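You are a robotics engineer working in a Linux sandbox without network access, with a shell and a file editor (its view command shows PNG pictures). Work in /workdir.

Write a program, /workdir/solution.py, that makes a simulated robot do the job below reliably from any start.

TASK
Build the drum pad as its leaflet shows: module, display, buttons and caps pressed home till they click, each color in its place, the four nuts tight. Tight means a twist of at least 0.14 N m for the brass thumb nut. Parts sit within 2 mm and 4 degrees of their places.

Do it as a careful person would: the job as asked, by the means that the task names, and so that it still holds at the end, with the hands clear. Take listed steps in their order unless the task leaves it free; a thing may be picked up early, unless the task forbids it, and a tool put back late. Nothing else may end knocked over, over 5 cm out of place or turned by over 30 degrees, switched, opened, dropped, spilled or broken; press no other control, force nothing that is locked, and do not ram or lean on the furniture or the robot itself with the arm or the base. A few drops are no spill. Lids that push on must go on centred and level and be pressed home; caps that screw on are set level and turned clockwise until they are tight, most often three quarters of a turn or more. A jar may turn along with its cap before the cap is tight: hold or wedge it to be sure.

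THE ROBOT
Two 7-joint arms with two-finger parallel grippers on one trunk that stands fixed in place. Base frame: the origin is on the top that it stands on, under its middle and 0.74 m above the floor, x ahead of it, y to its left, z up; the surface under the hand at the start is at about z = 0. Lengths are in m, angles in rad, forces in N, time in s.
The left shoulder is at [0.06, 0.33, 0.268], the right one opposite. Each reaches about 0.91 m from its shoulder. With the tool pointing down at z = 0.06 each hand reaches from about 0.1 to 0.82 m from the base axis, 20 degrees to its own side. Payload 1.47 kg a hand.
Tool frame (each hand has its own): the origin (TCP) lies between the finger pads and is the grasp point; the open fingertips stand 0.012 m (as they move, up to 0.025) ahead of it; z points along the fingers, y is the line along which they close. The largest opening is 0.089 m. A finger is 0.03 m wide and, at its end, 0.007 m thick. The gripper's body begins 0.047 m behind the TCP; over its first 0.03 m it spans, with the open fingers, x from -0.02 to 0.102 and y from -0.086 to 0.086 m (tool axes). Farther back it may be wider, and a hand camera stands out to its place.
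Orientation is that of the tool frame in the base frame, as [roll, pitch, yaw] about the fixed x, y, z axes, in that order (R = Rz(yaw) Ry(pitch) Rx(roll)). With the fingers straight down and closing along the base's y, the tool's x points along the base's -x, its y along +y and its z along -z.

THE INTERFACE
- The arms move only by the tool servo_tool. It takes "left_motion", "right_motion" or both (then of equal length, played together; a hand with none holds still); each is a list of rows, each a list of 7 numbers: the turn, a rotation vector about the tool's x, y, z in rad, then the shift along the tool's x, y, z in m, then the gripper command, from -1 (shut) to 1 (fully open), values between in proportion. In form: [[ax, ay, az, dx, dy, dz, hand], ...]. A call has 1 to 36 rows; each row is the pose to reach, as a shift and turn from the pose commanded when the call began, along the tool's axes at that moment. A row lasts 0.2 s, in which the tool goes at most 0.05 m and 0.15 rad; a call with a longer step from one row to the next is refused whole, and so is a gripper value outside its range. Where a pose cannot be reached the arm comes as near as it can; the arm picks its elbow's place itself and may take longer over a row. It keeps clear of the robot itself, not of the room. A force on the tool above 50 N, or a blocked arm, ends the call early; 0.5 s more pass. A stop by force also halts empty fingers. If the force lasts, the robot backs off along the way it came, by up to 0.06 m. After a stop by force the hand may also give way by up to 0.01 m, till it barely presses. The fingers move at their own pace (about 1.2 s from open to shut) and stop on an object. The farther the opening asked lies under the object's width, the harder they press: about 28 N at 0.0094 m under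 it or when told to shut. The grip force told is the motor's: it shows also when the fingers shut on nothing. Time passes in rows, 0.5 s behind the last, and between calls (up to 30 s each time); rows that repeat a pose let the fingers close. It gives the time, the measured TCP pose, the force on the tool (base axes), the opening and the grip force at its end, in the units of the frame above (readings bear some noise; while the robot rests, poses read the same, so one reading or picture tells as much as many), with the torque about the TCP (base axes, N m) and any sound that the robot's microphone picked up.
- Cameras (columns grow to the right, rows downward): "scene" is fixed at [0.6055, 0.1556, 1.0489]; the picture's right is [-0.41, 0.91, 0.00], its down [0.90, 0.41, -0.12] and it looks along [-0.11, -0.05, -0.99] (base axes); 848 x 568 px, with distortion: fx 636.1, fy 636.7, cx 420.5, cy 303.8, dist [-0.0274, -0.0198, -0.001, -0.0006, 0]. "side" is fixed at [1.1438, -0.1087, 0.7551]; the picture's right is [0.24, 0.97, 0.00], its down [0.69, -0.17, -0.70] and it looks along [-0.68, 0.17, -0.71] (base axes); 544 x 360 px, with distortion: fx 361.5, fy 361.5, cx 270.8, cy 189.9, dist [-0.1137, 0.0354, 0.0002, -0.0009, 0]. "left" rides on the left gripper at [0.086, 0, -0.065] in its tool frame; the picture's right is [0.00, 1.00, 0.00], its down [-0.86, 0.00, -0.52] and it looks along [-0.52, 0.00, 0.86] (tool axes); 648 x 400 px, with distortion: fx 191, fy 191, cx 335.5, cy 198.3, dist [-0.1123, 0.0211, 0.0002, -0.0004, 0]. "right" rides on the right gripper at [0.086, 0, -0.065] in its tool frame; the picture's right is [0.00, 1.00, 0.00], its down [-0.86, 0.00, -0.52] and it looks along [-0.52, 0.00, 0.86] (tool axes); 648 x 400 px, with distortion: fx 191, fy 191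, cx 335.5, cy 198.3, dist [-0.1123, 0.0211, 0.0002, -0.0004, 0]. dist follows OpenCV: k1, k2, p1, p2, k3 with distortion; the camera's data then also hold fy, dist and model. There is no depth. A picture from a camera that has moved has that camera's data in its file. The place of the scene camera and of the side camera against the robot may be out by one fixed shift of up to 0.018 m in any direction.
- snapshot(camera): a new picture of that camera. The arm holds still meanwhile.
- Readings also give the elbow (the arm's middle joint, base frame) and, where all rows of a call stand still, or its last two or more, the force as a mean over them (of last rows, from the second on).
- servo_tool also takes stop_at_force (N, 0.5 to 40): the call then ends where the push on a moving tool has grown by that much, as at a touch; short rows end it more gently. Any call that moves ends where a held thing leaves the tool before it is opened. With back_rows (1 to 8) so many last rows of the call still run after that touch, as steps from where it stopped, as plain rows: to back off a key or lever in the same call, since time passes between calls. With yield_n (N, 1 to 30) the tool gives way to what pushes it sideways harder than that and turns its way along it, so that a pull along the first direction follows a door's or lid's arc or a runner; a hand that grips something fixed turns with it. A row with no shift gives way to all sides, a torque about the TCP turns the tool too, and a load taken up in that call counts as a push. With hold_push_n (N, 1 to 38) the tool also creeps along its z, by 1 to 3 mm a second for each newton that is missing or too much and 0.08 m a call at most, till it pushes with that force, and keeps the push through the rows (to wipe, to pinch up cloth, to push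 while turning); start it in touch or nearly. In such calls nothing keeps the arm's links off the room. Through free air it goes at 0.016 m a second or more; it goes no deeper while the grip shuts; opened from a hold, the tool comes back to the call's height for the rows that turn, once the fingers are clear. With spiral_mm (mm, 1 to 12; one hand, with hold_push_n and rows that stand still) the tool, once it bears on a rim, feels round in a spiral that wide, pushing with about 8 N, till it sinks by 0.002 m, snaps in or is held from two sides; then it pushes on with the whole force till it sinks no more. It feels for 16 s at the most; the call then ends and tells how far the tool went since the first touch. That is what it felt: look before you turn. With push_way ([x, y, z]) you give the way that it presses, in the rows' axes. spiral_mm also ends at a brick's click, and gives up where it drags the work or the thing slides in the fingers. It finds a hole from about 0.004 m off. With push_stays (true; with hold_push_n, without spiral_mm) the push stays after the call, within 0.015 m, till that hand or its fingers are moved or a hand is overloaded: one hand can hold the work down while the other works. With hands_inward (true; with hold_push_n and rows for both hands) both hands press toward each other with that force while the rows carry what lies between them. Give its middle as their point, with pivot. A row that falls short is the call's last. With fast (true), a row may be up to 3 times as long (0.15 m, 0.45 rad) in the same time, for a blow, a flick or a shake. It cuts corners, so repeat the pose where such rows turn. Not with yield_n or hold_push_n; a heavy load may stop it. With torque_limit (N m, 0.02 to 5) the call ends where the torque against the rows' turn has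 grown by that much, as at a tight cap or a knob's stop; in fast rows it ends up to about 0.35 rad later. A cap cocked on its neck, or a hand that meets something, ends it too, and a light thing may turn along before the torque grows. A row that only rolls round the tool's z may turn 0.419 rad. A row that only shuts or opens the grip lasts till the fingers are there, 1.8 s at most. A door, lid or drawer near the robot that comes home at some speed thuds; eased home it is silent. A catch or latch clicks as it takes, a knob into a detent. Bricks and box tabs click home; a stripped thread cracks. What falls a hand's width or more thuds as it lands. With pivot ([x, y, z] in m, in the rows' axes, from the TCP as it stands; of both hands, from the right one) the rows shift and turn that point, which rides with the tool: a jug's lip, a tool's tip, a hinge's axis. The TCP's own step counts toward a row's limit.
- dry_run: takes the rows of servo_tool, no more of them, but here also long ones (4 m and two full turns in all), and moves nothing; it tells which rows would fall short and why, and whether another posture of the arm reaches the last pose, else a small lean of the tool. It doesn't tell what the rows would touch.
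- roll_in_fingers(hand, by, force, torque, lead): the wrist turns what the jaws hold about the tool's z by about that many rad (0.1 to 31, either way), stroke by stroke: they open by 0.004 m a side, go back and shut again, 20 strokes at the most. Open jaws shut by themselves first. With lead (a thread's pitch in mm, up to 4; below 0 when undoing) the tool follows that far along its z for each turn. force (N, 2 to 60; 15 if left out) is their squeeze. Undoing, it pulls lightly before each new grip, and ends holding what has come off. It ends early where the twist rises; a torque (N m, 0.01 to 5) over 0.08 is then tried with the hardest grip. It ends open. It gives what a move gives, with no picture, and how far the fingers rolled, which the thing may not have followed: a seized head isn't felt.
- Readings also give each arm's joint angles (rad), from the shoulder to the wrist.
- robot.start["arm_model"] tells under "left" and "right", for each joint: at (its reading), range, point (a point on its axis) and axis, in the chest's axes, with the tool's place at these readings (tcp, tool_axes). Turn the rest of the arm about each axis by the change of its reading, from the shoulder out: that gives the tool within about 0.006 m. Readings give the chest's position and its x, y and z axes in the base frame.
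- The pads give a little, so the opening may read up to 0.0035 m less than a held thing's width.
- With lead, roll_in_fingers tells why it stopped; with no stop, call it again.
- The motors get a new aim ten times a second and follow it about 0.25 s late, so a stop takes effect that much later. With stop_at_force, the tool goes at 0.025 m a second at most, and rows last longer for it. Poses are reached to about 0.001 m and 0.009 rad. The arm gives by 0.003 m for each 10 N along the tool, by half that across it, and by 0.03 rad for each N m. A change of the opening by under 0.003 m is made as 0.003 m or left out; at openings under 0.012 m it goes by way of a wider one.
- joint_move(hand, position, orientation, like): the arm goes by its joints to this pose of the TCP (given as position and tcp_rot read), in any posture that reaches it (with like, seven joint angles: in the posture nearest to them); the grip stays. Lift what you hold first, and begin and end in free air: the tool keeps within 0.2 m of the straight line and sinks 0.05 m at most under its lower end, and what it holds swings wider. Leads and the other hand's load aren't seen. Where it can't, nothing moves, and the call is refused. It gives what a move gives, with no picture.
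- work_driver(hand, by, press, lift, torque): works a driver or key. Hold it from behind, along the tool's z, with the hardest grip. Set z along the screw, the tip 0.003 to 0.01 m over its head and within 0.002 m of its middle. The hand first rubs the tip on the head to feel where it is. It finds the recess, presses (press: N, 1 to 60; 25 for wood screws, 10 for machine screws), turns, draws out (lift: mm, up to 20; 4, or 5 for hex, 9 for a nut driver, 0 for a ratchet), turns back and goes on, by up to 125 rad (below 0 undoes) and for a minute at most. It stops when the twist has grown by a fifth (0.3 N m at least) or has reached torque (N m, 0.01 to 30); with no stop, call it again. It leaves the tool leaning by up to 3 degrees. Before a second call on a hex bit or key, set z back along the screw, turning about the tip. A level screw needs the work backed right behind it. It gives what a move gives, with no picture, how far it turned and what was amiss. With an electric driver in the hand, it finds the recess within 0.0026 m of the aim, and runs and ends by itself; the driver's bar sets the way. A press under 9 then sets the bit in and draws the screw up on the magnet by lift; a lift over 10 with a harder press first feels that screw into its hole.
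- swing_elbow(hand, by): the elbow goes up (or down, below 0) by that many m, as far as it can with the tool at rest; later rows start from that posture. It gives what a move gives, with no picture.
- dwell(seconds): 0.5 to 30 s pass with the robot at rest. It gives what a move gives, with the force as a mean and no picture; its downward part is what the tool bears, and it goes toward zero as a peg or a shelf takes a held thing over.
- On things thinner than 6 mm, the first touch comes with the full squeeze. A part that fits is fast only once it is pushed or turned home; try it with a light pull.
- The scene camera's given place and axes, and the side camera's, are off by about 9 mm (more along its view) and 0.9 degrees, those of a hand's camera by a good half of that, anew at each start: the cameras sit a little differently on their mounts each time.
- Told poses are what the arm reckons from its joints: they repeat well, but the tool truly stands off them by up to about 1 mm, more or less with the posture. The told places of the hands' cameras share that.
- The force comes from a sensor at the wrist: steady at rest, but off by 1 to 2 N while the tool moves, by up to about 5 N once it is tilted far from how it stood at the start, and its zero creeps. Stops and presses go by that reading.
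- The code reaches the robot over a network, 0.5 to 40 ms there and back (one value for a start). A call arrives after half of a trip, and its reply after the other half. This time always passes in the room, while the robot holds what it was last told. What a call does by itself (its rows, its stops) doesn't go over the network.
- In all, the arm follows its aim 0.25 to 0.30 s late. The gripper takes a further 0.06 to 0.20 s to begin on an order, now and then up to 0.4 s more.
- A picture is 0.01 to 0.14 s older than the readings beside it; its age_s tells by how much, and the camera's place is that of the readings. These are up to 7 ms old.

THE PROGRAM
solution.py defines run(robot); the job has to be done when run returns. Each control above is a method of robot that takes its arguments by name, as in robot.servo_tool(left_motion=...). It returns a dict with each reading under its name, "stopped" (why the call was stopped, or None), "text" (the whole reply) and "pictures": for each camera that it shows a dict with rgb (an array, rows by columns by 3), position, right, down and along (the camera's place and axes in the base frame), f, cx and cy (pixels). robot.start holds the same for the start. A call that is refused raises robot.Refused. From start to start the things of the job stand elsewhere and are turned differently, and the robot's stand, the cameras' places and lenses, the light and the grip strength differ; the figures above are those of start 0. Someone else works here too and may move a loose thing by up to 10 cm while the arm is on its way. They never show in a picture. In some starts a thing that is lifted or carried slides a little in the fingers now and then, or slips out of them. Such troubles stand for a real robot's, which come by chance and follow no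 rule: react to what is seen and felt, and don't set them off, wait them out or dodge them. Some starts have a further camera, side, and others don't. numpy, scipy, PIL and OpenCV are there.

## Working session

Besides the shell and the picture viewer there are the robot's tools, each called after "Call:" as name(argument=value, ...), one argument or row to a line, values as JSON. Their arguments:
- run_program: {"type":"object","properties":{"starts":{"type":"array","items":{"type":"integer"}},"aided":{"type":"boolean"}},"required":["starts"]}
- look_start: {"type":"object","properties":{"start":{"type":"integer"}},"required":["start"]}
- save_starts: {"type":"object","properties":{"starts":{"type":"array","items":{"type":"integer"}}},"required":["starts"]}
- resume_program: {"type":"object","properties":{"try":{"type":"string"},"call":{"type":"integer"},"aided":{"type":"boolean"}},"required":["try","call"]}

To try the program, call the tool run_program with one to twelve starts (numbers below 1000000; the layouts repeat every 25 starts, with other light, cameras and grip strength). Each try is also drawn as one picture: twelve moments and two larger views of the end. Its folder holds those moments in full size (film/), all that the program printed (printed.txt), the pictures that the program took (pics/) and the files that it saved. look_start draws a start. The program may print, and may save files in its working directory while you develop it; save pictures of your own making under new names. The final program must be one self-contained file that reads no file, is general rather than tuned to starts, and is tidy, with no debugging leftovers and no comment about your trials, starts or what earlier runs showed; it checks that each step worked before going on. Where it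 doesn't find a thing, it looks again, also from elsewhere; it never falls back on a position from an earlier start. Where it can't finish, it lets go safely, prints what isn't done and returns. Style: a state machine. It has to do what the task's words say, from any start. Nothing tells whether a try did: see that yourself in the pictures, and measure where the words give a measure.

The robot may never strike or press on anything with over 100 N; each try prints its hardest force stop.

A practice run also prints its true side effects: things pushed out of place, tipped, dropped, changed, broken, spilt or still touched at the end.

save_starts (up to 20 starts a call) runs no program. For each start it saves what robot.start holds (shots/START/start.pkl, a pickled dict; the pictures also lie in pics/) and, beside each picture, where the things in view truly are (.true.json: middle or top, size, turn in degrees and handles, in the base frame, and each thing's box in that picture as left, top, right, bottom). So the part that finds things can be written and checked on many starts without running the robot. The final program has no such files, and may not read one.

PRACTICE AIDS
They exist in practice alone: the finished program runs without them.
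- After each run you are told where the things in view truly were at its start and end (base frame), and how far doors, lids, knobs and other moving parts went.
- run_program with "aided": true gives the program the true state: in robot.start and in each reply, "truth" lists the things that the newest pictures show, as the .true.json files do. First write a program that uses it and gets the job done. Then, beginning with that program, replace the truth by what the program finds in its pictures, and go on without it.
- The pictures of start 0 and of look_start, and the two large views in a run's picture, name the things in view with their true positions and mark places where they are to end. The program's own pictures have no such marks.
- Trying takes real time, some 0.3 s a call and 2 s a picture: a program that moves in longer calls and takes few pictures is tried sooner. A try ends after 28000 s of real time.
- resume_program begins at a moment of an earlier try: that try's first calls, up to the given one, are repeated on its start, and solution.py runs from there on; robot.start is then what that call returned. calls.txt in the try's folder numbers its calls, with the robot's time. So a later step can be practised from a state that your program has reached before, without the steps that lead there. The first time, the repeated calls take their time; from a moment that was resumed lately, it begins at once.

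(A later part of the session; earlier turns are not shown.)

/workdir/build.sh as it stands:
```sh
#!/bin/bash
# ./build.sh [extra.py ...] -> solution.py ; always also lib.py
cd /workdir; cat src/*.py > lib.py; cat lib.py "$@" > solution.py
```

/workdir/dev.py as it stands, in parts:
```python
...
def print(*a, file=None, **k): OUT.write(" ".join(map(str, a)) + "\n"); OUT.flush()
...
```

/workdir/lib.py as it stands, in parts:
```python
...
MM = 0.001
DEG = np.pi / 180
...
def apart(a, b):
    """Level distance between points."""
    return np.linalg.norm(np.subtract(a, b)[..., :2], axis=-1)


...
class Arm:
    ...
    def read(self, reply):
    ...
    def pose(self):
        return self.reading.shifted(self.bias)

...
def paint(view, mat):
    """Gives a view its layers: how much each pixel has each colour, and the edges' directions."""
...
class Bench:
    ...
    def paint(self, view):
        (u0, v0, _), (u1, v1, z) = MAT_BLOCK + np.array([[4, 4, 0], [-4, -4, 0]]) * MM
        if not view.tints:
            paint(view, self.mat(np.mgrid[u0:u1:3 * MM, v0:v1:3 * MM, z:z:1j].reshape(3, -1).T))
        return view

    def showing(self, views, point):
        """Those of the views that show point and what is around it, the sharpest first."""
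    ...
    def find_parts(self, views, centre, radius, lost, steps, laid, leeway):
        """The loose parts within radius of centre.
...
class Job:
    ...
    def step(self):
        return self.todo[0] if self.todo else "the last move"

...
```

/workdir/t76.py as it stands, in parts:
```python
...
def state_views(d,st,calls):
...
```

```bash
cd /workdir && ./build.sh && cat > t148.py <<'E'
exec(open('t76.py').read().split("if __name__")[0])
for st,a,b in(('70_inspect.pkl',70,84),('147_inspect.pkl',147,162),('180_inspect.pkl',180,196)):
    job,V=state_views('runs/041_start66',st,range(a,b));B=job.bench;p=job.part.pose.p
    print(st,job.step,job.part.kind,job.part.colour,round(job.part.score,2),p.round(3),round(job.part.pose.tilt/DEG),[v.call for v in V],'stands',len(B.stands))
    print(' loose',[(q.kind,q.colour,(q.pose.p/MM).round().tolist()) for q in B.loose])
    print(' fitted',[(q.kind,q.colour,((B.case*q.pose).p/MM).round().tolist()) for q in B.fitted])
    V=[B.paint(v) for v in V]
    print(' truth',[(t['name'],t['centre'],t['tilt']) for t in V[0].truth if apart(np.array(t['centre']),p)<.08])
    print(' showing',[v.call for v in B.showing(V,p)],'ground',B.ground(p))
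    for W in (V[:2],V[2:4]):
        F=B.find_parts(W,p,0.07,job.step.shades,[job.step],None,0)
        print(' found',[(q.kind,q.colour,round(q.score,2),(q.pose.p/MM).round().tolist()) for q in F])
E
OMP_NUM_THREADS=1 python3 t148.py 2>&1 | cut -c1-900
```

```text
70_inspect.pkl the white button at (-72, -50) nut brass 0.49 [0.693 0.013 0.01 ] 90 [70, 75, 79, 81, 83] stands 6
 loose [('button', 'yellow', [644.0, 307.0, 28.0]), ('cap', 'yellow', [642.0, -350.0, 18.0]), ('cap', 'blue', [687.0, -188.0, 9.0]), ('cap', 'red', [597.0, -36.0, 18.0]), ('cap', 'green', [596.0, 3.0, 18.0]), ('button', 'red', [525.0, 140.0, 23.0]), ('button', 'green', [555.0, 361.0, 23.0]), ('nut', 'brass', [693.0, 13.0, 10.0])]
 fitted [('nut', 'brass', [631.0, 30.0, 15.0]), ('nut', 'brass', [643.0, -306.0, 16.0]), ('nut', 'brass', [587.0, -146.0, 16.0])]
 truth [('brass thumb nut', [0.632, 0.028, 0.016], 0), ('brass thumb nut', [0.694, 0.011, 0.009], 90)]
 showing [79, 75, 83, 81, 70] ground 0.0
 found [('nut', 'brass', np.float32(0.46), [693.0, 13.0, 10.0])]
 found [('nut', 'brass', np.float32(0.48), [693.0, 13.0, 10.0])]
147_inspect.pkl the red cap at (-72, 52) cap blue 0.7 [ 0.687 -0.189  0.009] 90 [147, 153, 155, 157, 159, 161] stands 6
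 loose [('button', 'yellow', [644.0, 307.0, 28.0]), ('cap', 'blue', [687.0, -189.0, 9.0]), ('button', 'red', [591.0, 180.0, 23.0]), ('button', 'green', [555.0, 361.0, 22.0])]
 fitted [('nut', 'brass', [631.0, 30.0, 15.0]), ('nut', 'brass', [643.0, -306.0, 16.0]), ('nut', 'brass', [587.0, -146.0, 16.0]), ('nut', 'brass', [696.0, 14.0, 9.0]), ('cap', 'red', [597.0, -37.0, 18.0]), ('cap', 'yellow', [641.0, -351.0, 18.0]), ('cap', 'green', [597.0, 3.0, 18.0])]
 truth []
 showing [161, 159, 157, 155, 153] ground 0.0
 found []
 found [('cap', 'blue', np.float32(0.72), [687.0, -189.0, 10.0])]
180_inspect.pkl the red cap at (-72, 52) cap blue 0.37 [ 0.678 -0.154  0.062] 90 [180, 182, 187, 191, 195] stands 6
 loose [('button', 'yellow', [644.0, 307.0, 28.0]), ('button', 'red', [591.0, 180.0, 23.0]), ('button', 'green', [555.0, 361.0, 22.0]), ('cap', 'blue', [678.0, -154.0, 62.0])]
 fitted [('nut', 'brass', [631.0, 30.0, 15.0]), ('nut', 'brass', [643.0, -306.0, 16.0]), ('nut', 'brass', [587.0, -146.0, 16.0]), ('nut', 'brass', [696.0, 14.0, 9.0]), ('cap', 'red', [597.0, -37.0, 18.0]), ('cap', 'yellow', [641.0, -351.0, 18.0]), ('cap', 'green', [597.0, 3.0, 18.0])]
 truth []
 showing [182, 187, 191, 180, 195] ground 0.0
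 found [('cap', 'blue', np.float32(0.7), [687.0, -189.0, 10.0])]
 found [('cap', 'blue', np.float32(0.69), [687.0, -190.0, 9.0])]
```

```bash
cd /workdir; cat src/d_arm.py
```

```text
# ------------------------------------------------------------------------------------------------
# The arms
# ------------------------------------------------------------------------------------------------

WRIST = np.array([0, 0, -0.25])
BRISK = (0.08, 0.3)
CARRYING = (0.035, 0.25)
STEADY = (0.03, 0.14)
SLOW = (0.005, 0.1)
FEELING = (0.002, 0.1)
ELBOW_HELD = [0, 1, 3, 4, 5, 6]


class Setback(Exception):
    """Something didn't go as it should; the text tells what."""


class FellShort(Setback):
    """An arm couldn't get to where it was sent."""


class Arm:
    """One arm: its readings, the pose last commanded (aim), its kinematics and its moves."""

    def __init__(self, robot, side):
        self.robot, self.side = robot, side
        chest = Pose(robot.start["chest position"], np.transpose(robot.start["chest axes"]))
        model = robot.start["arm_model"][side]
        self.zero, self.limits = np.array(model["at"]), np.array(model["range"])
        self.pivots, self.hinges = chest(model["point"]), unit(model["axis"] @ chest.R.T)
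        tool_axes = turn(turn_vector(np.transpose(model["tool_axes"])))
        self.tool = chest * Pose(model["tcp"], tool_axes)
        self.shoulder, self.senses = self.pivots[0], np.sign(self.hinges[:, 2])
        outward = np.sign(self.shoulder[1]) * 25 * DEG
        self.home = Pose(self.shoulder + 0.27 * level(outward), pointing(outward)).at_height(0.36)
        self.mount, self.bias, self.grip = MOUNT, np.zeros(3), FULL_OPENING
        self.missed, self.clicked, self.leaflet_top = [], False, UP[None]
        self.read(robot.start)
        self.aim = self.pose

    def read(self, reply):
        def value(name):
            return np.array(reply[f"{self.side}_{name}"], float)

        axes = Rotation.from_euler("xyz", value("tcp_rot")).as_matrix()
        self.reading = Pose(value("position"), axes)
        self.joints, self.opening = value("joint angles"), float(value("gripper_width"))
        self.force = value("ft_force")
        self.clicked |= any(sound in str(reply.get("heard")) for sound in ("snap", "click"))
        return reply

    @property
    def pose(self):
        return self.reading.shifted(self.bias)

    @property
    def twist(self):
        """How far the last joint has turned the camera's side to the left."""
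        return self.joints[6] * self.senses[6]

    def look(self):
        return View(self.robot.snapshot(camera=self.side)["pictures"][self.side], self)

    def azimuth(self, point):
        return heading(point - self.shoulder)

    def forward(self, joints):
        """For rows of joint angles: the tool's poses, and a point and the axis of each joint."""
        link, points, axes = Poses(0 * joints[:, :3], [np.eye(3)] * len(joints)), [], []
        for pivot, hinge, angles in zip(self.pivots, self.hinges, (joints - self.zero).T):
            points.append(link.p + link.R @ pivot)
            axes.append(link.R @ hinge)
            turned = link.R @ Rotation.from_rotvec(np.outer(angles, hinge)).as_matrix()
            link = Poses(points[-1] - turned @ pivot, turned)
        return link * self.tool, np.stack(points, 1), np.stack(axes, 1)

    def approach(self, joints, places, axes, free=slice(7)):
        """Joint angles one least step nearer to these tool poses, and how far off they were."""
        reached, points, hinges = self.forward(joints)
        error = np.c_[places - reached.p, turn_vector(axes @ reached.R.transpose(0, 2, 1))]
        slope = np.concatenate([np.cross(hinges, reached.p[:, None] - points), hinges], 2)[:, free]
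        step = np.linalg.solve(slope @ slope.transpose(0, 2, 1) + 1e-4 * np.eye(slope.shape[1]),
                               slope @ error[..., None])[..., 0]
        joints = joints.copy()
        joints[:, free] += step / np.maximum(1, np.abs(step).max(1, keepdims=True) / 0.5)
        return joints, np.abs(error).max(1)

    def spare(self, joints):
        return np.minimum(joints - self.limits[:, 0], self.limits[:, 1] - joints).min(1)

    def gap(self, joints):
        """How far the upper arm, its bulge at the shoulder and the forearm keep off the leaflet."""
        _, points, axes = self.forward(joints)
        share = np.linspace(0, 1, 12)[:, None]

        def link(first, last, share):
            return points[:, [first]] + share * (points[:, [last]] - points[:, [first]])

        inward = -np.sign(self.shoulder[1]) * axes[:, [1]]
        links = [(link(1, 2, share), 0.045),
                 (link(1, 2, 0.565 * share - 0.065) + inward * (0.053 + 0.036 * share),
                  0.044 + 0.031 * share),
                 (link(3, 5, share), 0.065 + 0.04 * ramp(np.abs(joints[:, 4, None, None]), 0.2, 1))]
        gaps = [np.linalg.norm(middle[:, :, None] - self.leaflet_top, axis=3) - radius
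                for middle, radius in links]
        return np.min(gaps, (0, 2, 3))

    def polar(self, tools):
        """The wrist's radius and azimuth about the shoulder, and the tool's angles from there."""
        wrist = tools.p + tools.R @ WRIST
        yaw, lean, roll = pointing_angles(tools.R)
        azimuth = self.azimuth(wrist)
        return np.array([apart(wrist, self.shoulder), azimuth, wrap(yaw - azimuth), lean, roll])

    def postures(self, tools):
        """Joint angles with the elbow high for these poses, and which are in easy reach."""
        _, azimuth, twist, lean, roll = self.polar(tools)
        joints = np.tile([0, 0, 0, 1.6, 0, np.pi - 1.6, 0], (len(tools), 1))
        joints[:, 0], joints[:, 6] = azimuth * self.senses[0], twist * self.senses[6]
        for share in np.minimum(np.arange(15) / 7, 1):
            axes = pointing(azimuth + twist, lean * share, roll * share)
            places = tools.p + (tools.R - axes) @ WRIST
            joints, error = self.approach(joints, places, axes, ELBOW_HELD)
        easy = ((error < MM) & (self.spare(joints) > 0.1) & (joints[:, 1] > -1)
                & (joints[:, 3] > 0.4) & (joints[:, 5] > 0.3))
        for pose in self.missed:
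            easy &= (np.linalg.norm(tools.p - pose.p, axis=1) > 0.08) | (
                (tools.R * pose.R).sum((1, 2)) < 1 + 2 * np.cos(0.3))
        return joints, easy

    def arc(self, goal, ease=0):
        """A way round the shoulder to goal. With ease, the arm is drawn in and righted on it."""
        ends = self.polar(Poses.of(self.aim, goal))
        ends[2, 0] = self.twist + wrap(ends[2, 0] - self.twist)
        share = np.linspace(0, 1, 25)
        radius, azimuth, twist, lean, roll = ends[:, :1] + share * np.diff(ends)
        bow = ease * np.sin(np.pi * share)
        axes = pointing(azimuth + twist, lean * (1 - bow), roll * (1 - bow))
        wrist = self.shoulder + (radius + bow * (0.42 - radius) / 2)[:, None] * level(azimuth)
        places = wrist - axes @ WRIST
        places[:, 2] = self.aim.p[2] + share * (goal.p[2] - self.aim.p[2])
        return Poses(places, axes)

    def play(self, poses, **options):
        """Runs through poses, one a row. True if it was stopped on the way."""
        command = float(np.clip(2 * self.grip / FULL_OPENING - 1, -1, 1))
        for first in range(0, len(poses), 36):
            rows, last = [], np.zeros(3)
            for pose in poses[first:first + 36]:
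                vector = turn_vector(self.aim.R.T @ pose.R)
                last = min(vector, vector - 2 * np.pi * unit(vector),
                           key=lambda v: np.linalg.norm(v - last))
                rows.append([*map(float, last), *map(float, self.aim.local(pose.p)), command])
            if self.heed(self.robot.servo_tool(**{f"{self.side}_motion": rows}, **options), pose):
                return True
        return False

    def go_by_joints(self, joints):
        """In free air, takes the posture nearest to joints that has the tool at its aim."""
        angles = Rotation.from_matrix(self.aim.R).as_euler("xyz")
        reply = self.robot.joint_move(hand=self.side, position=(self.aim.p - self.bias).tolist(),
                                      orientation=angles.tolist(), like=joints.tolist())
        if self.heed(reply, self.aim):
            raise Setback(f"the {self.side} arm was stopped on its way")

    def heed(self, reply, goal):
        """Takes in the reply to a move to goal. True if it was stopped."""
        self.read(reply)
        self.aim = self.pose if reply["stopped"] else goal
        if "left the tool" in str(reply["stopped"]):
            raise Setback("it left the fingers")
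        return bool(reply["stopped"])

    @staticmethod
    def spaced(path, pace):
        """Picks rows from a finely sampled path, evenly and no farther apart than pace allows."""
        steps = np.array([a.step_to(b) for a, b in zip(path, path[1:])])
        lengths = (np.linalg.norm(steps.reshape(-1, 2, 3), axis=2) / pace).max(1) + 1e-9
        gone, rows = np.r_[0, np.cumsum(lengths)], []
        for mark in np.linspace(0, gone[-1], int(np.ceil(gone[-1])) + 1)[1:]:
            k = min(np.searchsorted(gone, mark), len(steps)) - 1
            rows.append(path[k].nudged(steps[k] * (mark - gone[k]) / lengths[k]))
        return rows

    def move(self, goal, pace=STEADY, **options):
        """A short, straight move. True if it was stopped."""
        return self.play(self.spaced([self.aim, goal], pace), **options)

    def lift(self, by):
        return self.move(self.aim.raised(by))

    def lower(self, by, force, pace=FEELING):
        """Goes down by so much, or till it touches with that force. True if it touched."""
        return self.move(self.aim.raised(-by), pace, stop_at_force=force)

    def descend(self, height, force):
        """Goes down to height, with a second try if it is stopped. True if it got there."""
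        for _ in range(2):
            if not self.lower(self.pose.p[2] - height, force, SLOW):
                break
        return self.pose.p[2] < height + 2 * MM

    def before_sag(self, rows):
        """How many of the rows can be run before the elbow sinks aside or nears the leaflet."""
        joints = self.joints[None]
        for count, pose in enumerate(rows):
            for _ in range(2):
                joints, _ = self.approach(joints, pose.p, pose.R)
            if abs(joints[0, 2]) > 0.55 or self.gap(joints)[0] < 0.02:
                return count
        return len(rows)

    def right_elbow(self):
        """With the tool at rest in free air, swings the elbow upright or away from the leaflet."""
        joints, ways, scores = np.tile(self.joints, (2, 1)), [], []
        possible = np.ones(2, bool)
        for swing in np.linspace(self.joints[2], [-0.35, 0.35], 30):
            joints = np.c_[joints[:, :2], swing, joints[:, 3:]]
            for _ in range(2):
                joints, error = self.approach(joints, self.aim.p, self.aim.R, ELBOW_HELD)
            possible &= (error < MM) & (self.spare(joints) > 0.08) | (not ways)
            ways.append(joints)
            score = np.minimum(self.gap(joints), 0.03) - 0.01 * np.abs(swing)
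            scores.append(np.where(possible, score, -1))
        last, side = np.unravel_index(np.argmax(scores), np.shape(scores))
        way = np.array(ways)[:last + 1, side]
        while abs(way[-1, 2] - way[0, 2]) > 0.08:
            astray = np.linalg.norm(self.forward((way + way[0]) / 2)[0].p - self.aim.p, axis=1)
            way = way[max(1, (np.maximum.accumulate(astray) < 6 * MM).sum() - 1):]
            self.go_by_joints(way[0])

    def follow(self, path, goal, pace):
        """Goes up to a path, along it and down to goal, and rights the elbow on it as needed."""
        def rows_of(*leg):
            still = all(pose.near(leg[0], 0.1 * MM, 0.001) for pose in leg)
            return [] if still else self.spaced(leg, pace) + [leg[-1]]

        up, along, down = rows_of(self.aim, path[0]), rows_of(*path), rows_of(path[-1], goal)
        rows, least = up + along + down or [goal], len(up)
        while rows:
            count = self.before_sag(rows)
            if len(rows) == len(down):
                count = len(rows)
            sagging = count < len(rows)
            if sagging:
                count = min(max(count, least), len(rows) - len(down))
            if self.play(rows[:count], fast=pace is not STEADY):
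                raise Setback(f"the {self.side} arm was stopped on its way")
            if sagging:
                with contextlib.suppress(self.robot.Refused):
                    self.right_elbow()
            rows, least = rows[count:], 1
        if not self.pose.near(goal, 2 * MM, 0.015):
            self.play([goal] * 2)
        if not self.pose.near(goal, 2 * MM, 0.015) and self.pose.near(goal, 15 * MM, 0.1):
            self.aim = self.pose
            self.move(goal)
        if not self.pose.near(goal, 3 * MM, 0.03):
            self.aim = self.pose
            self.missed.append(goal)
            raise FellShort(f"the {self.side} arm fell short")

    def settle(self, goal, distance=0.45 * MM, angle=0.012):
        """Sinks a little, and takes out what the readings show it to be off the line above goal."""
        for _ in range(3):
            step = self.pose.step_to(goal)
            step[3:] *= np.linalg.norm(step[3:]) > angle
            if np.linalg.norm(step[:2]) < distance and not step[3:].any():
                break
            self.move(self.aim.nudged(np.r_[0.7 * step[:2], -MM, 0.7 * step[3:]]))

    def open_to(self, opening):
        self.grip = opening
        self.play([self.aim])

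    def press(self, forces, floor):
        """Presses down in stages, giving way sideways, till it clicks or the tool is at floor.

        forces(z) is the most that it may press with at the height z. It ends without load.
        """
        zero = self.force
        self.lower(self.pose.p[2] - floor, 4, (0.003, 0.1))
        for _ in range(30):
            push, z = self.force - zero, self.pose.p[2]
            if self.clicked or push[2] > forces(z) - 1 or z < floor:
                break
            depth = np.clip((forces(z) - push[2]) / 3.5, 0.7, 3.5)
            self.move(self.aim.shifted(np.r_[push[:2] / 7, -depth] * MM))
        self.move(self.pose)

    def roll_to(self, twist, step=0.41, **options):
        """Turns about the tool's axis till the last joint stands at twist. True if stopped."""
        angles = np.linspace(0, self.twist - twist, int(abs(self.twist - twist) / step) + 2)[1:]
        return self.play([self.aim * Pose.flat((0, 0, 0), a) for a in angles], **options)

    def unwind(self):
        """In free air, brings the joints back to the usual posture if they have left it."""
        joints = self.postures(Poses.of(self.pose))[0][0]
        if np.abs(joints - self.joints).max() > 1.3:
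            self.go_by_joints(joints)
```

```bash
cd /workdir && cat src/g_plan.py; awk 'length>100' src/*.py; python3 unused.py
```

```text
# ------------------------------------------------------------------------------------------------
# Planning
# ------------------------------------------------------------------------------------------------

HOVER = 0.05
CEILING = 0.075
GAP = 4 * MM
LOOKING = 0.056
GRAZING = 30
LEANS = np.array([-15, 70]) * DEG
BOWL = np.vstack([ring(0, 0, -60 * np.cos(a), 60 * np.sin(a), 8)[:, :3] for a in (0.3, 0.8, 1.4)])


def hand_room(relief, tools, opening):
    """For each pose, by how many mm the hand keeps clear of what's beside it; 0 if it doesn't."""
    room, skin = np.zeros(len(tools)), hand_skin(round(opening, 3))
    for first in range(0, len(tools), 200):
        left = np.arange(first, min(first + 200, len(tools)))
        points = tools[left](skin)
        for margin in (2, 3, 5, 8, 12):
            clear = (points[..., 2] - relief.widened(margin)(points) > 1.2 * MM).all(1)
            left, points = left[clear], points[clear]
            room[left] = margin
    return room


def cramped(room):
    """The cost of having so little room."""
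    return np.where(room > 0, 12 / np.maximum(room, 1) ** 2, np.inf)


class Planner:
    """Finds paths, viewpoints and grasps that are in reach and clear of what's on the bench."""

    def __init__(self, bench, arms):
        self.bench, self.arms = bench, arms
        for arm in arms:
            arm.leaflet_top = bench.leaflet(line(LEAFLET[2], LEAFLET[3], 40)[:, :3])

    def strain(self, arm, tools, relief):
        """A cost for each pose: low in a comfortable posture, endless if the arm can't be there."""
        if not len(tools):
            return np.zeros(0)
        joints, easy = arm.postures(tools)
        _, points, axes = arm.forward(joints)
        other, = (a for a in self.arms if a is not arm)
        gap = arm.gap(joints)
        wrist = np.stack([points[:, 5] + 0.025 * axes[:, 5], points[:, 5] - 0.025 * axes[:, 5],
                          points[:, 6], points[:, 6] - 0.09 * tools.R[:, :, 2],
                          0.7 * points[:, 5] + 0.3 * points[:, 3]], 1)
        hand = tools(np.vstack([box_points(*box, 0.05) for box in hand_boxes(0.06)[4:]]))
        clear = np.min([apart(hand, column).min(1) for column in (arm.shoulder, other.shoulder)]
                       + [apart(wrist, column).min(1) - size for column, size in (
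                           (other.shoulder, 0.075), (other.home.p, 0.08), (np.zeros(3), 0.005))], 0)
        wrist = wrist[:, :, None] + BOWL
        easy &= (wrist[..., 2] > relief.widened(12)(wrist)).all((1, 2))
        easy &= (gap > -6 * MM) & (clear > 0.105)
        cost = (GRAZING * ramp(gap, 0.025, 0) ** 2 + 45 * ramp(gap, 0, -6 * MM)
                + 4 * ramp(clear, 0.16, 0.1)
                + ramp(joints[:, 3], 0.9, 0.4) + ramp(joints[:, 3], 2.7, 3.1)
                + ramp(joints[:, 5], 0.7, 0.3) + ramp(np.abs(joints[:, [4, 6]]).max(1), 2.5, 3)
                + 0.08 * np.abs(joints - arm.joints)[:, [0, 4, 6]].sum(1)
                + 0.4 * np.abs(joints[:, 4]))
        return np.where(easy, cost, np.inf)

    def access(self, arm, tools, relief, cost):
        """The cost with the strain added of coming down to each pose from above."""
        cost, possible = np.array(cost, float), np.isfinite(cost)
        cost[possible] += np.maximum(*(self.strain(arm, tools[possible].raised(by), relief)
                                       for by in (0, HOVER)))
        return cost

    def route(self, arm, goal, load):
        """A path round the shoulder from above the arm's aim to above goal, over everything."""
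        relief = self.bench.obstacles()
        openings = np.linspace(arm.opening, arm.grip, 3)
        skin = np.vstack([load] + [hand_skin(round(opening, 3)) for opening in openings])
        routes = []
        for ease in (0, 0.4, 1):
            tools = arm.arc(goal, ease)
            points = tools(skin)
            lowest = np.maximum(relief.widened(12)(points) + 0.015, CEILING)
            rises = (lowest - points[..., 2]).max(1)
            rises[[0, -1]] = np.maximum(rises[[0, -1]], 0)
            tools = tools.raised(upper_hull(tools.p[:, 2] + rises) - tools.p[:, 2])
            routes.append(((self.strain(arm, tools, relief)[1:-1] > GRAZING).sum(), tools))
            if not routes[-1][0]:
                break
        return list(min(routes, key=lambda route: route[0])[1])

    def viewpoint(self, arm, point, height, yaw=None, side=None, unlike=()):
        """A tool pose with the camera at height and point in the free part of its picture.

        It is turned toward yaw, looks from the direction side, or differs from the views unlike.
        """
        slants = np.array([(0, 0.25), (15, 0.1), (0, 0.7), (30, -0.1), (35, -0.5), (45, -0.8)])
        yaws, kinds = combinations(arm.azimuth(point) + np.arange(-170, 171, 20) * DEG, range(6))
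        lean, ahead = slants[kinds].T
        rays = UP + ahead[:, None] * level(yaws)
        axes = pointing(yaws, lean * DEG)
        tools = Poses(point + rays * (height - point[2]) - axes @ MOUNT.p, axes)
        relief = self.bench.obstacles()
        cost = 2 * cramped(np.minimum(*(hand_room(relief, tools.raised(-0.015), opening)
                                        for opening in (LOOKING, FULL_OPENING))))
        if yaw is not None:
            cost += 0.5 * kinds + 4 * np.abs(wrap(yaws - yaw))
        if side is not None:
            cost += 6 * np.linalg.norm(unit(rays) - unit(UP + side), axis=1)
        for other in unlike:
            cost += 3 * ramp(np.linalg.norm(unit(rays) - unit(other - point), axis=1), 0.75, 0)
        cost += self.strain(arm, tools, relief)
        return tools[cost.argmin()] if np.isfinite(cost.min()) else None

    def carry(self, thing, seat, grasps, costs, opening, keyed=True, but=None):
        """The best plan to take what is at pose thing by one of the grasps and bring it to seat."""
        picks, puts = (Poses.of(*(pose * grasp for grasp in grasps)) for pose in (thing, seat))
        relief, plans = self.bench.obstacles(but), []
        rooms = [cramped(hand_room(relief, tools, opening)) if but else np.zeros(len(grasps))
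                 for tools in (picks, puts)]
        for arm in self.arms:
            take, put = (self.access(arm, tools, relief, room + costs)
                         for tools, room in zip((picks, puts), rooms))
            before, after = arm.polar(picks)[2], arm.polar(puts)[2]
            cost = take[:, None] + put + 0.1 * np.abs(before[:, None] - after) + 0.3 * np.abs(after)
            if keyed:
                cost[~np.eye(len(grasps), dtype=bool)] = np.inf
            first, second = np.unravel_index(cost.argmin(), cost.shape)
            plans.append(Plan(arm, picks[first], puts[second], opening, cost.min(), True))
        return cheapest(plans)

    def for_panel(self, name, goal):
        """The board is held by its chip, the plate by the web between two of its holes."""
        if name == "board":
            opening, quarters = 0.02 + 2 * GAP, np.arange(4)
            chip = (0, 0.016, 0.003 + tip_lead(0.02))
            grasps = [Pose(chip, pointing(k * np.pi / 2)) for k in quarters]
            costs = 0.3 * (quarters % 2)
        else:
            opening, grasps, costs = 0.024 + 2 * GAP, [], [0, 1, 1, 1]
            for side, lean in ((-1, -16), (1, -16), (-1, 18), (1, 18)):
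                axes = pointing(side * np.pi / 2, lean * DEG)
                corner = np.array([0, -8 - 4.5 * side / np.tan(2 * lean * DEG), -4.5]) * MM
                tip = (-np.sign(lean) * PAD, 0, tip_lead(0.024))
                grasps.append(Pose(corner - axes @ tip, axes))
        return self.carry(self.bench.panels[name], goal, grasps, np.array(costs), opening)

    @staticmethod
    def fitting_grasps(kind):
        fit, shape = FITS[kind], SHAPES[kind]
        yaws = (0, np.pi) if kind == "module" else np.arange(0, 360, 15) * DEG
        place = UP * (fit.tips - shape.height / 2 + tip_lead(fit.neck))
        return [Pose(place, pointing(yaw)) for yaw in yaws]

    def for_part(self, part, step, moves):
        """A plan to fit the part, or else to set it down so that it is nearer to that."""
        seat, grasps = self.bench.case * step.place, self.fitting_grasps(part.kind)
        relief, puts = self.bench.obstacles(part), Poses.of(*(seat * grasp for grasp in grasps))
        opening = FITS[part.kind].neck + 2 * GAP
        room = cramped(hand_room(relief, puts, opening))
        at_seat = [self.access(arm, puts, relief, room).min() for arm in self.arms]
        plan = None
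        if part.pose.tilt < 7 * DEG:
            plan = self.carry(Pose.flat(part.pose.p, part.pose.yaw), seat, grasps,
                              np.zeros(len(grasps)), opening, bool(part.shape.box), part)
        if plan:
            plan.cost -= min(at_seat)
            if plan.cost < 5 * (1 + moves):
                return plan
        fitters = [arm for arm, cost in zip(self.arms, at_seat) if cost < min(at_seat) + 4]
        return cheapest([plan, self.staging(part, relief, fitters)])

    @staticmethod
    def moving_grasps(part, anyhow):
        """Tool poses that hold the part well enough to move it, with their widths and costs."""
        fit, pose = FITS[part.kind], part.pose
        if anyhow:
            ways = level(np.arange(0, 360, 15) * DEG)
            widths = 2 * np.abs((part.skin - pose.p) @ ways.T).max(0).round(3)
        elif part.kind == "module":
            ways, widths = np.vstack([pose.R.T[:2], -pose.R.T[:2]]), np.tile([0.046, fit.width], 2)
        else:
            first = unit(np.cross(UP, pose.axis) + 1e-6 * pose.R[:, 1])
            ways = np.array([turn(pose.axis * a * DEG) @ first for a in range(0, 360, 15)]
                            + [pose.axis, -pose.axis])
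            widths = np.array([fit.width] * 24 + [part.shape.height] * 2)
        way, lean, along, depth = combinations(
            np.flatnonzero(np.abs(ways[:, 2]) < 0.53), np.array([-15, -8, 0, 12, 25, 40, 55]) * DEG,
            np.array([6, 0, -6, -9, -12]) * MM, np.array([3, 4.5, 6, 8, 11]) * MM)
        down = unit(ways[:, 2:] * ways - UP)
        axes = np.stack([np.cross(ways, down), ways, down], 2)[way]
        axes = axes @ Rotation.from_rotvec(np.outer(lean, [0, 1, 0])).as_matrix()
        leads = np.array([tip_lead(width) for width in widths])[way]
        contact = np.c_[along, 0 * along, leads - depth]
        waist = pose(UP * (fit.waist - part.shape.height / 2 + fit.band / 3 * pose.axis[2]))
        held = np.where(anyhow | (way[:, None] >= 24), pose.p, waist)
        cost = (2.5 * ramp(depth, 8 * MM, 2 * MM) ** 2 + 1.2 * (along / (12 * MM)) ** 2
                + 2 * np.abs(ways[way, 2]) + 0.5 * np.abs(lean) + 10 * (widths[way] - fit.width))
        return Poses(held - np.einsum("nij,nj->ni", axes, contact), axes), widths[way], cost

    def staging(self, part, relief, fitters, anyhow=False):
        """A plan to stand the part upright on the mat, or else to lay it where that can be done.

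        With anyhow it may be pinched across its corners, so that it turns in the fingers.
        """
        tools, widths, cost = self.moving_grasps(part, anyhow)
        for width in np.unique(widths):
            these = widths == width
            cost[these] += cramped(hand_room(relief, tools[these], width + 2 * GAP))
        costs = np.array([self.access(arm, tools, relief, cost) for arm in self.arms])
        axis = part.pose.axis @ tools.R
        endwise = anyhow | (np.abs(axis[:, 1]) > 0.9)
        skin, hand = part.skin, hand_skin(round(FITS[part.kind].width, 3))
        lying = (84 if part.kind == "button" else 90) * DEG
        options = []
        for tilt, detour in ((0, 0), (lying, 20), (-lying, 20), (np.pi, 60)):
            if abs(tilt) > part.pose.tilt + 45 * DEG:
                continue
            wanted = np.where(endwise, 0, wrap(np.arctan2(axis[:, 0], -axis[:, 2]) - tilt))
            lean = np.clip(wanted, *LEANS)
            rest = np.abs(wanted - lean) / DEG / (24 if part.shape.holes else 12)
            up = np.c_[np.sin(lean), 0 * lean, -np.cos(lean)]
            turned_up = np.einsum("nij,nj->ni", tools.R, up)
            foot = (skin @ turned_up.T).min(0) - (tools.p * turned_up).sum(1)
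            drop = np.maximum(foot - (hand @ up.T).min(0) + 1.5 * MM, 0)
            extra = detour + 25 * endwise + 3 * rest ** 2 + drop / MM + 0.5 * np.abs(lean)
            extra[(rest >= 1) | (drop >= 3 * MM)] = np.inf
            options += [(cost[k] + extra[k], arm, k, tilt, lean[k], drop[k] - foot[k])
                        for arm, cost in zip(self.arms, costs)
                        for k in np.flatnonzero(np.isfinite(cost + extra))]
        best, tried = None, set()
        for cost, arm, k, tilt, lean, height in sorted(options, key=lambda option: option[0]):
            if best and cost + 6 > best.cost:
                break
            if (arm, tilt, round(lean / 0.15)) not in tried:
                tried.add((arm, tilt, round(lean / 0.15)))
                plan = Plan(arm, tools[k], None, widths[k] + 2 * GAP, cost + 4, False)
                held = part.at(tools[k].inverse() * part.pose)
                self.find_spot(plan, held, lean, height, relief, fitters)
                best = cheapest([best, plan])
        return best

    def clearing(self, part):
        """What to move if the part is hemmed in, a neighbour or else itself, and the plan."""
        plans = {self.staging(other, self.bench.obstacles(other), []): other
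                 for other in self.bench.loose
                 if other is not part and apart(other.pose.p, part.pose.p) < 0.055}
        plan = cheapest(plans)
        if plan:
            return plans[plan], plan
        plan = self.staging(part, self.bench.obstacles(part), [], anyhow=True)
        if plan:
            plan.width = min(FITS[part.kind].neck, part.shape.height)
        return part, plan

    def set_aside(self, arm, held, opening):
        """A plan to put down the part that the arm holds at the pose held."""
        lean = np.clip(np.arctan2(held.pose.axis[0], -held.pose.axis[2]), *LEANS)
        skin = np.vstack([held.skin, hand_skin(round(opening, 3))])
        height = -(skin @ pointing(0, lean)[2]).min()
        plan = Plan(arm, arm.aim, None, opening, 0, False)
        self.find_spot(plan, held, lean, height + 1.5 * MM, self.bench.obstacles(), [arm])
        return cheapest([plan])

    def find_spot(self, plan, held, lean, height, relief, fitters):
        """Completes a plan with a free place on the mat, where the tool stands so high over it."""
        u, v = combinations(np.arange(-0.39, 0.391, 0.03), np.arange(-0.15, 0.081, 0.025))
        spots = self.bench.mat(np.c_[u, v, 0 * u])
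        patch = np.vstack([ring(0, 0, 0, r, 1 + r // 2)[:, :3] for r in (0, 12, 24, 34)])
        spots = spots[(relief.widened(8)(spots[:, None] + patch) < MAT + MM).all(1)]
        spot, yaw = combinations(range(len(spots)), np.arange(0, 360, 45) * DEG)
        room = hand_room(relief, Poses(spots[spot], pointing(yaw)).raised(0.035), 0.04)
        hemmed_in = (np.bincount(spot, room < 5, len(spots)) > 0) & bool(held.shape.box)
        spot, twist = combinations(range(len(spots)), np.arange(-165, 166, 15) * DEG)
        spots = spots[spot]
        axes = pointing(plan.arm.azimuth(spots) + twist, lean)
        tools = Poses((spots - axes @ held.pose.p) * [1, 1, 0], axes).raised(MAT + height)
        top = axes @ held.pose.axis
        handy = [(np.abs(apart(spots, arm.shoulder) - 0.44) < 0.17)
                 & ((top[:, 2] > 0.7) | (np.abs(wrap(heading(top) - arm.azimuth(spots))) < 2.2))
                 for arm in fitters or self.arms]
        cost = (cramped(hand_room(relief, tools, plan.opening)) * 2 + 8 * ~np.any(handy, 0)
                + 4 * hemmed_in[spot] + 3 * apart(spots, plan.pick.p)
                + ramp(self.bench.mat.local(spots)[:, 1], -0.05, -0.15))
        cost = self.access(plan.arm, tools, relief, cost)
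        plan.cost += cost.min(initial=np.inf)
        if np.isfinite(plan.cost):
            plan.put = tools[cost.argmin()]


class Plan:
    """An arm takes a thing at the tool pose pick, and at put fits it (final) or sets it down.

    The fingers come down with opening and close on the thing to width at the least.
    """

    def __init__(self, arm, pick, put, opening, cost, final):
        self.arm, self.pick, self.put, self.opening = arm, pick, put, opening
        self.cost, self.final, self.width = cost, final, opening - 2 * GAP


def cheapest(plans):
    return min((plan for plan in plans if plan and np.isfinite(plan.cost)),
               key=lambda plan: plan.cost, default=None)


never read ['_']
```

```bash
cd /workdir && ./build.sh && cp solution.py final_v4.py && rm -rf src_c16a && cp -r src src_c16a && python3 -c "import ast;ast.parse(open('solution.py').read())" && grep -nE "open\(|pickle|truth|log\(" solution.py | head
```

```text
596:    top = np.log(cv2.GaussianBlur(top, (0, 0), 0.7) + 25)
1118:    r, g, b = np.moveaxis(np.log((rgb + 6) / (175 * wood + 6)).astype(np.float32), -1, 0)
1121:    gleam = np.log((rgb[..., 2] + 6) / (backdrop + 6.0))
```

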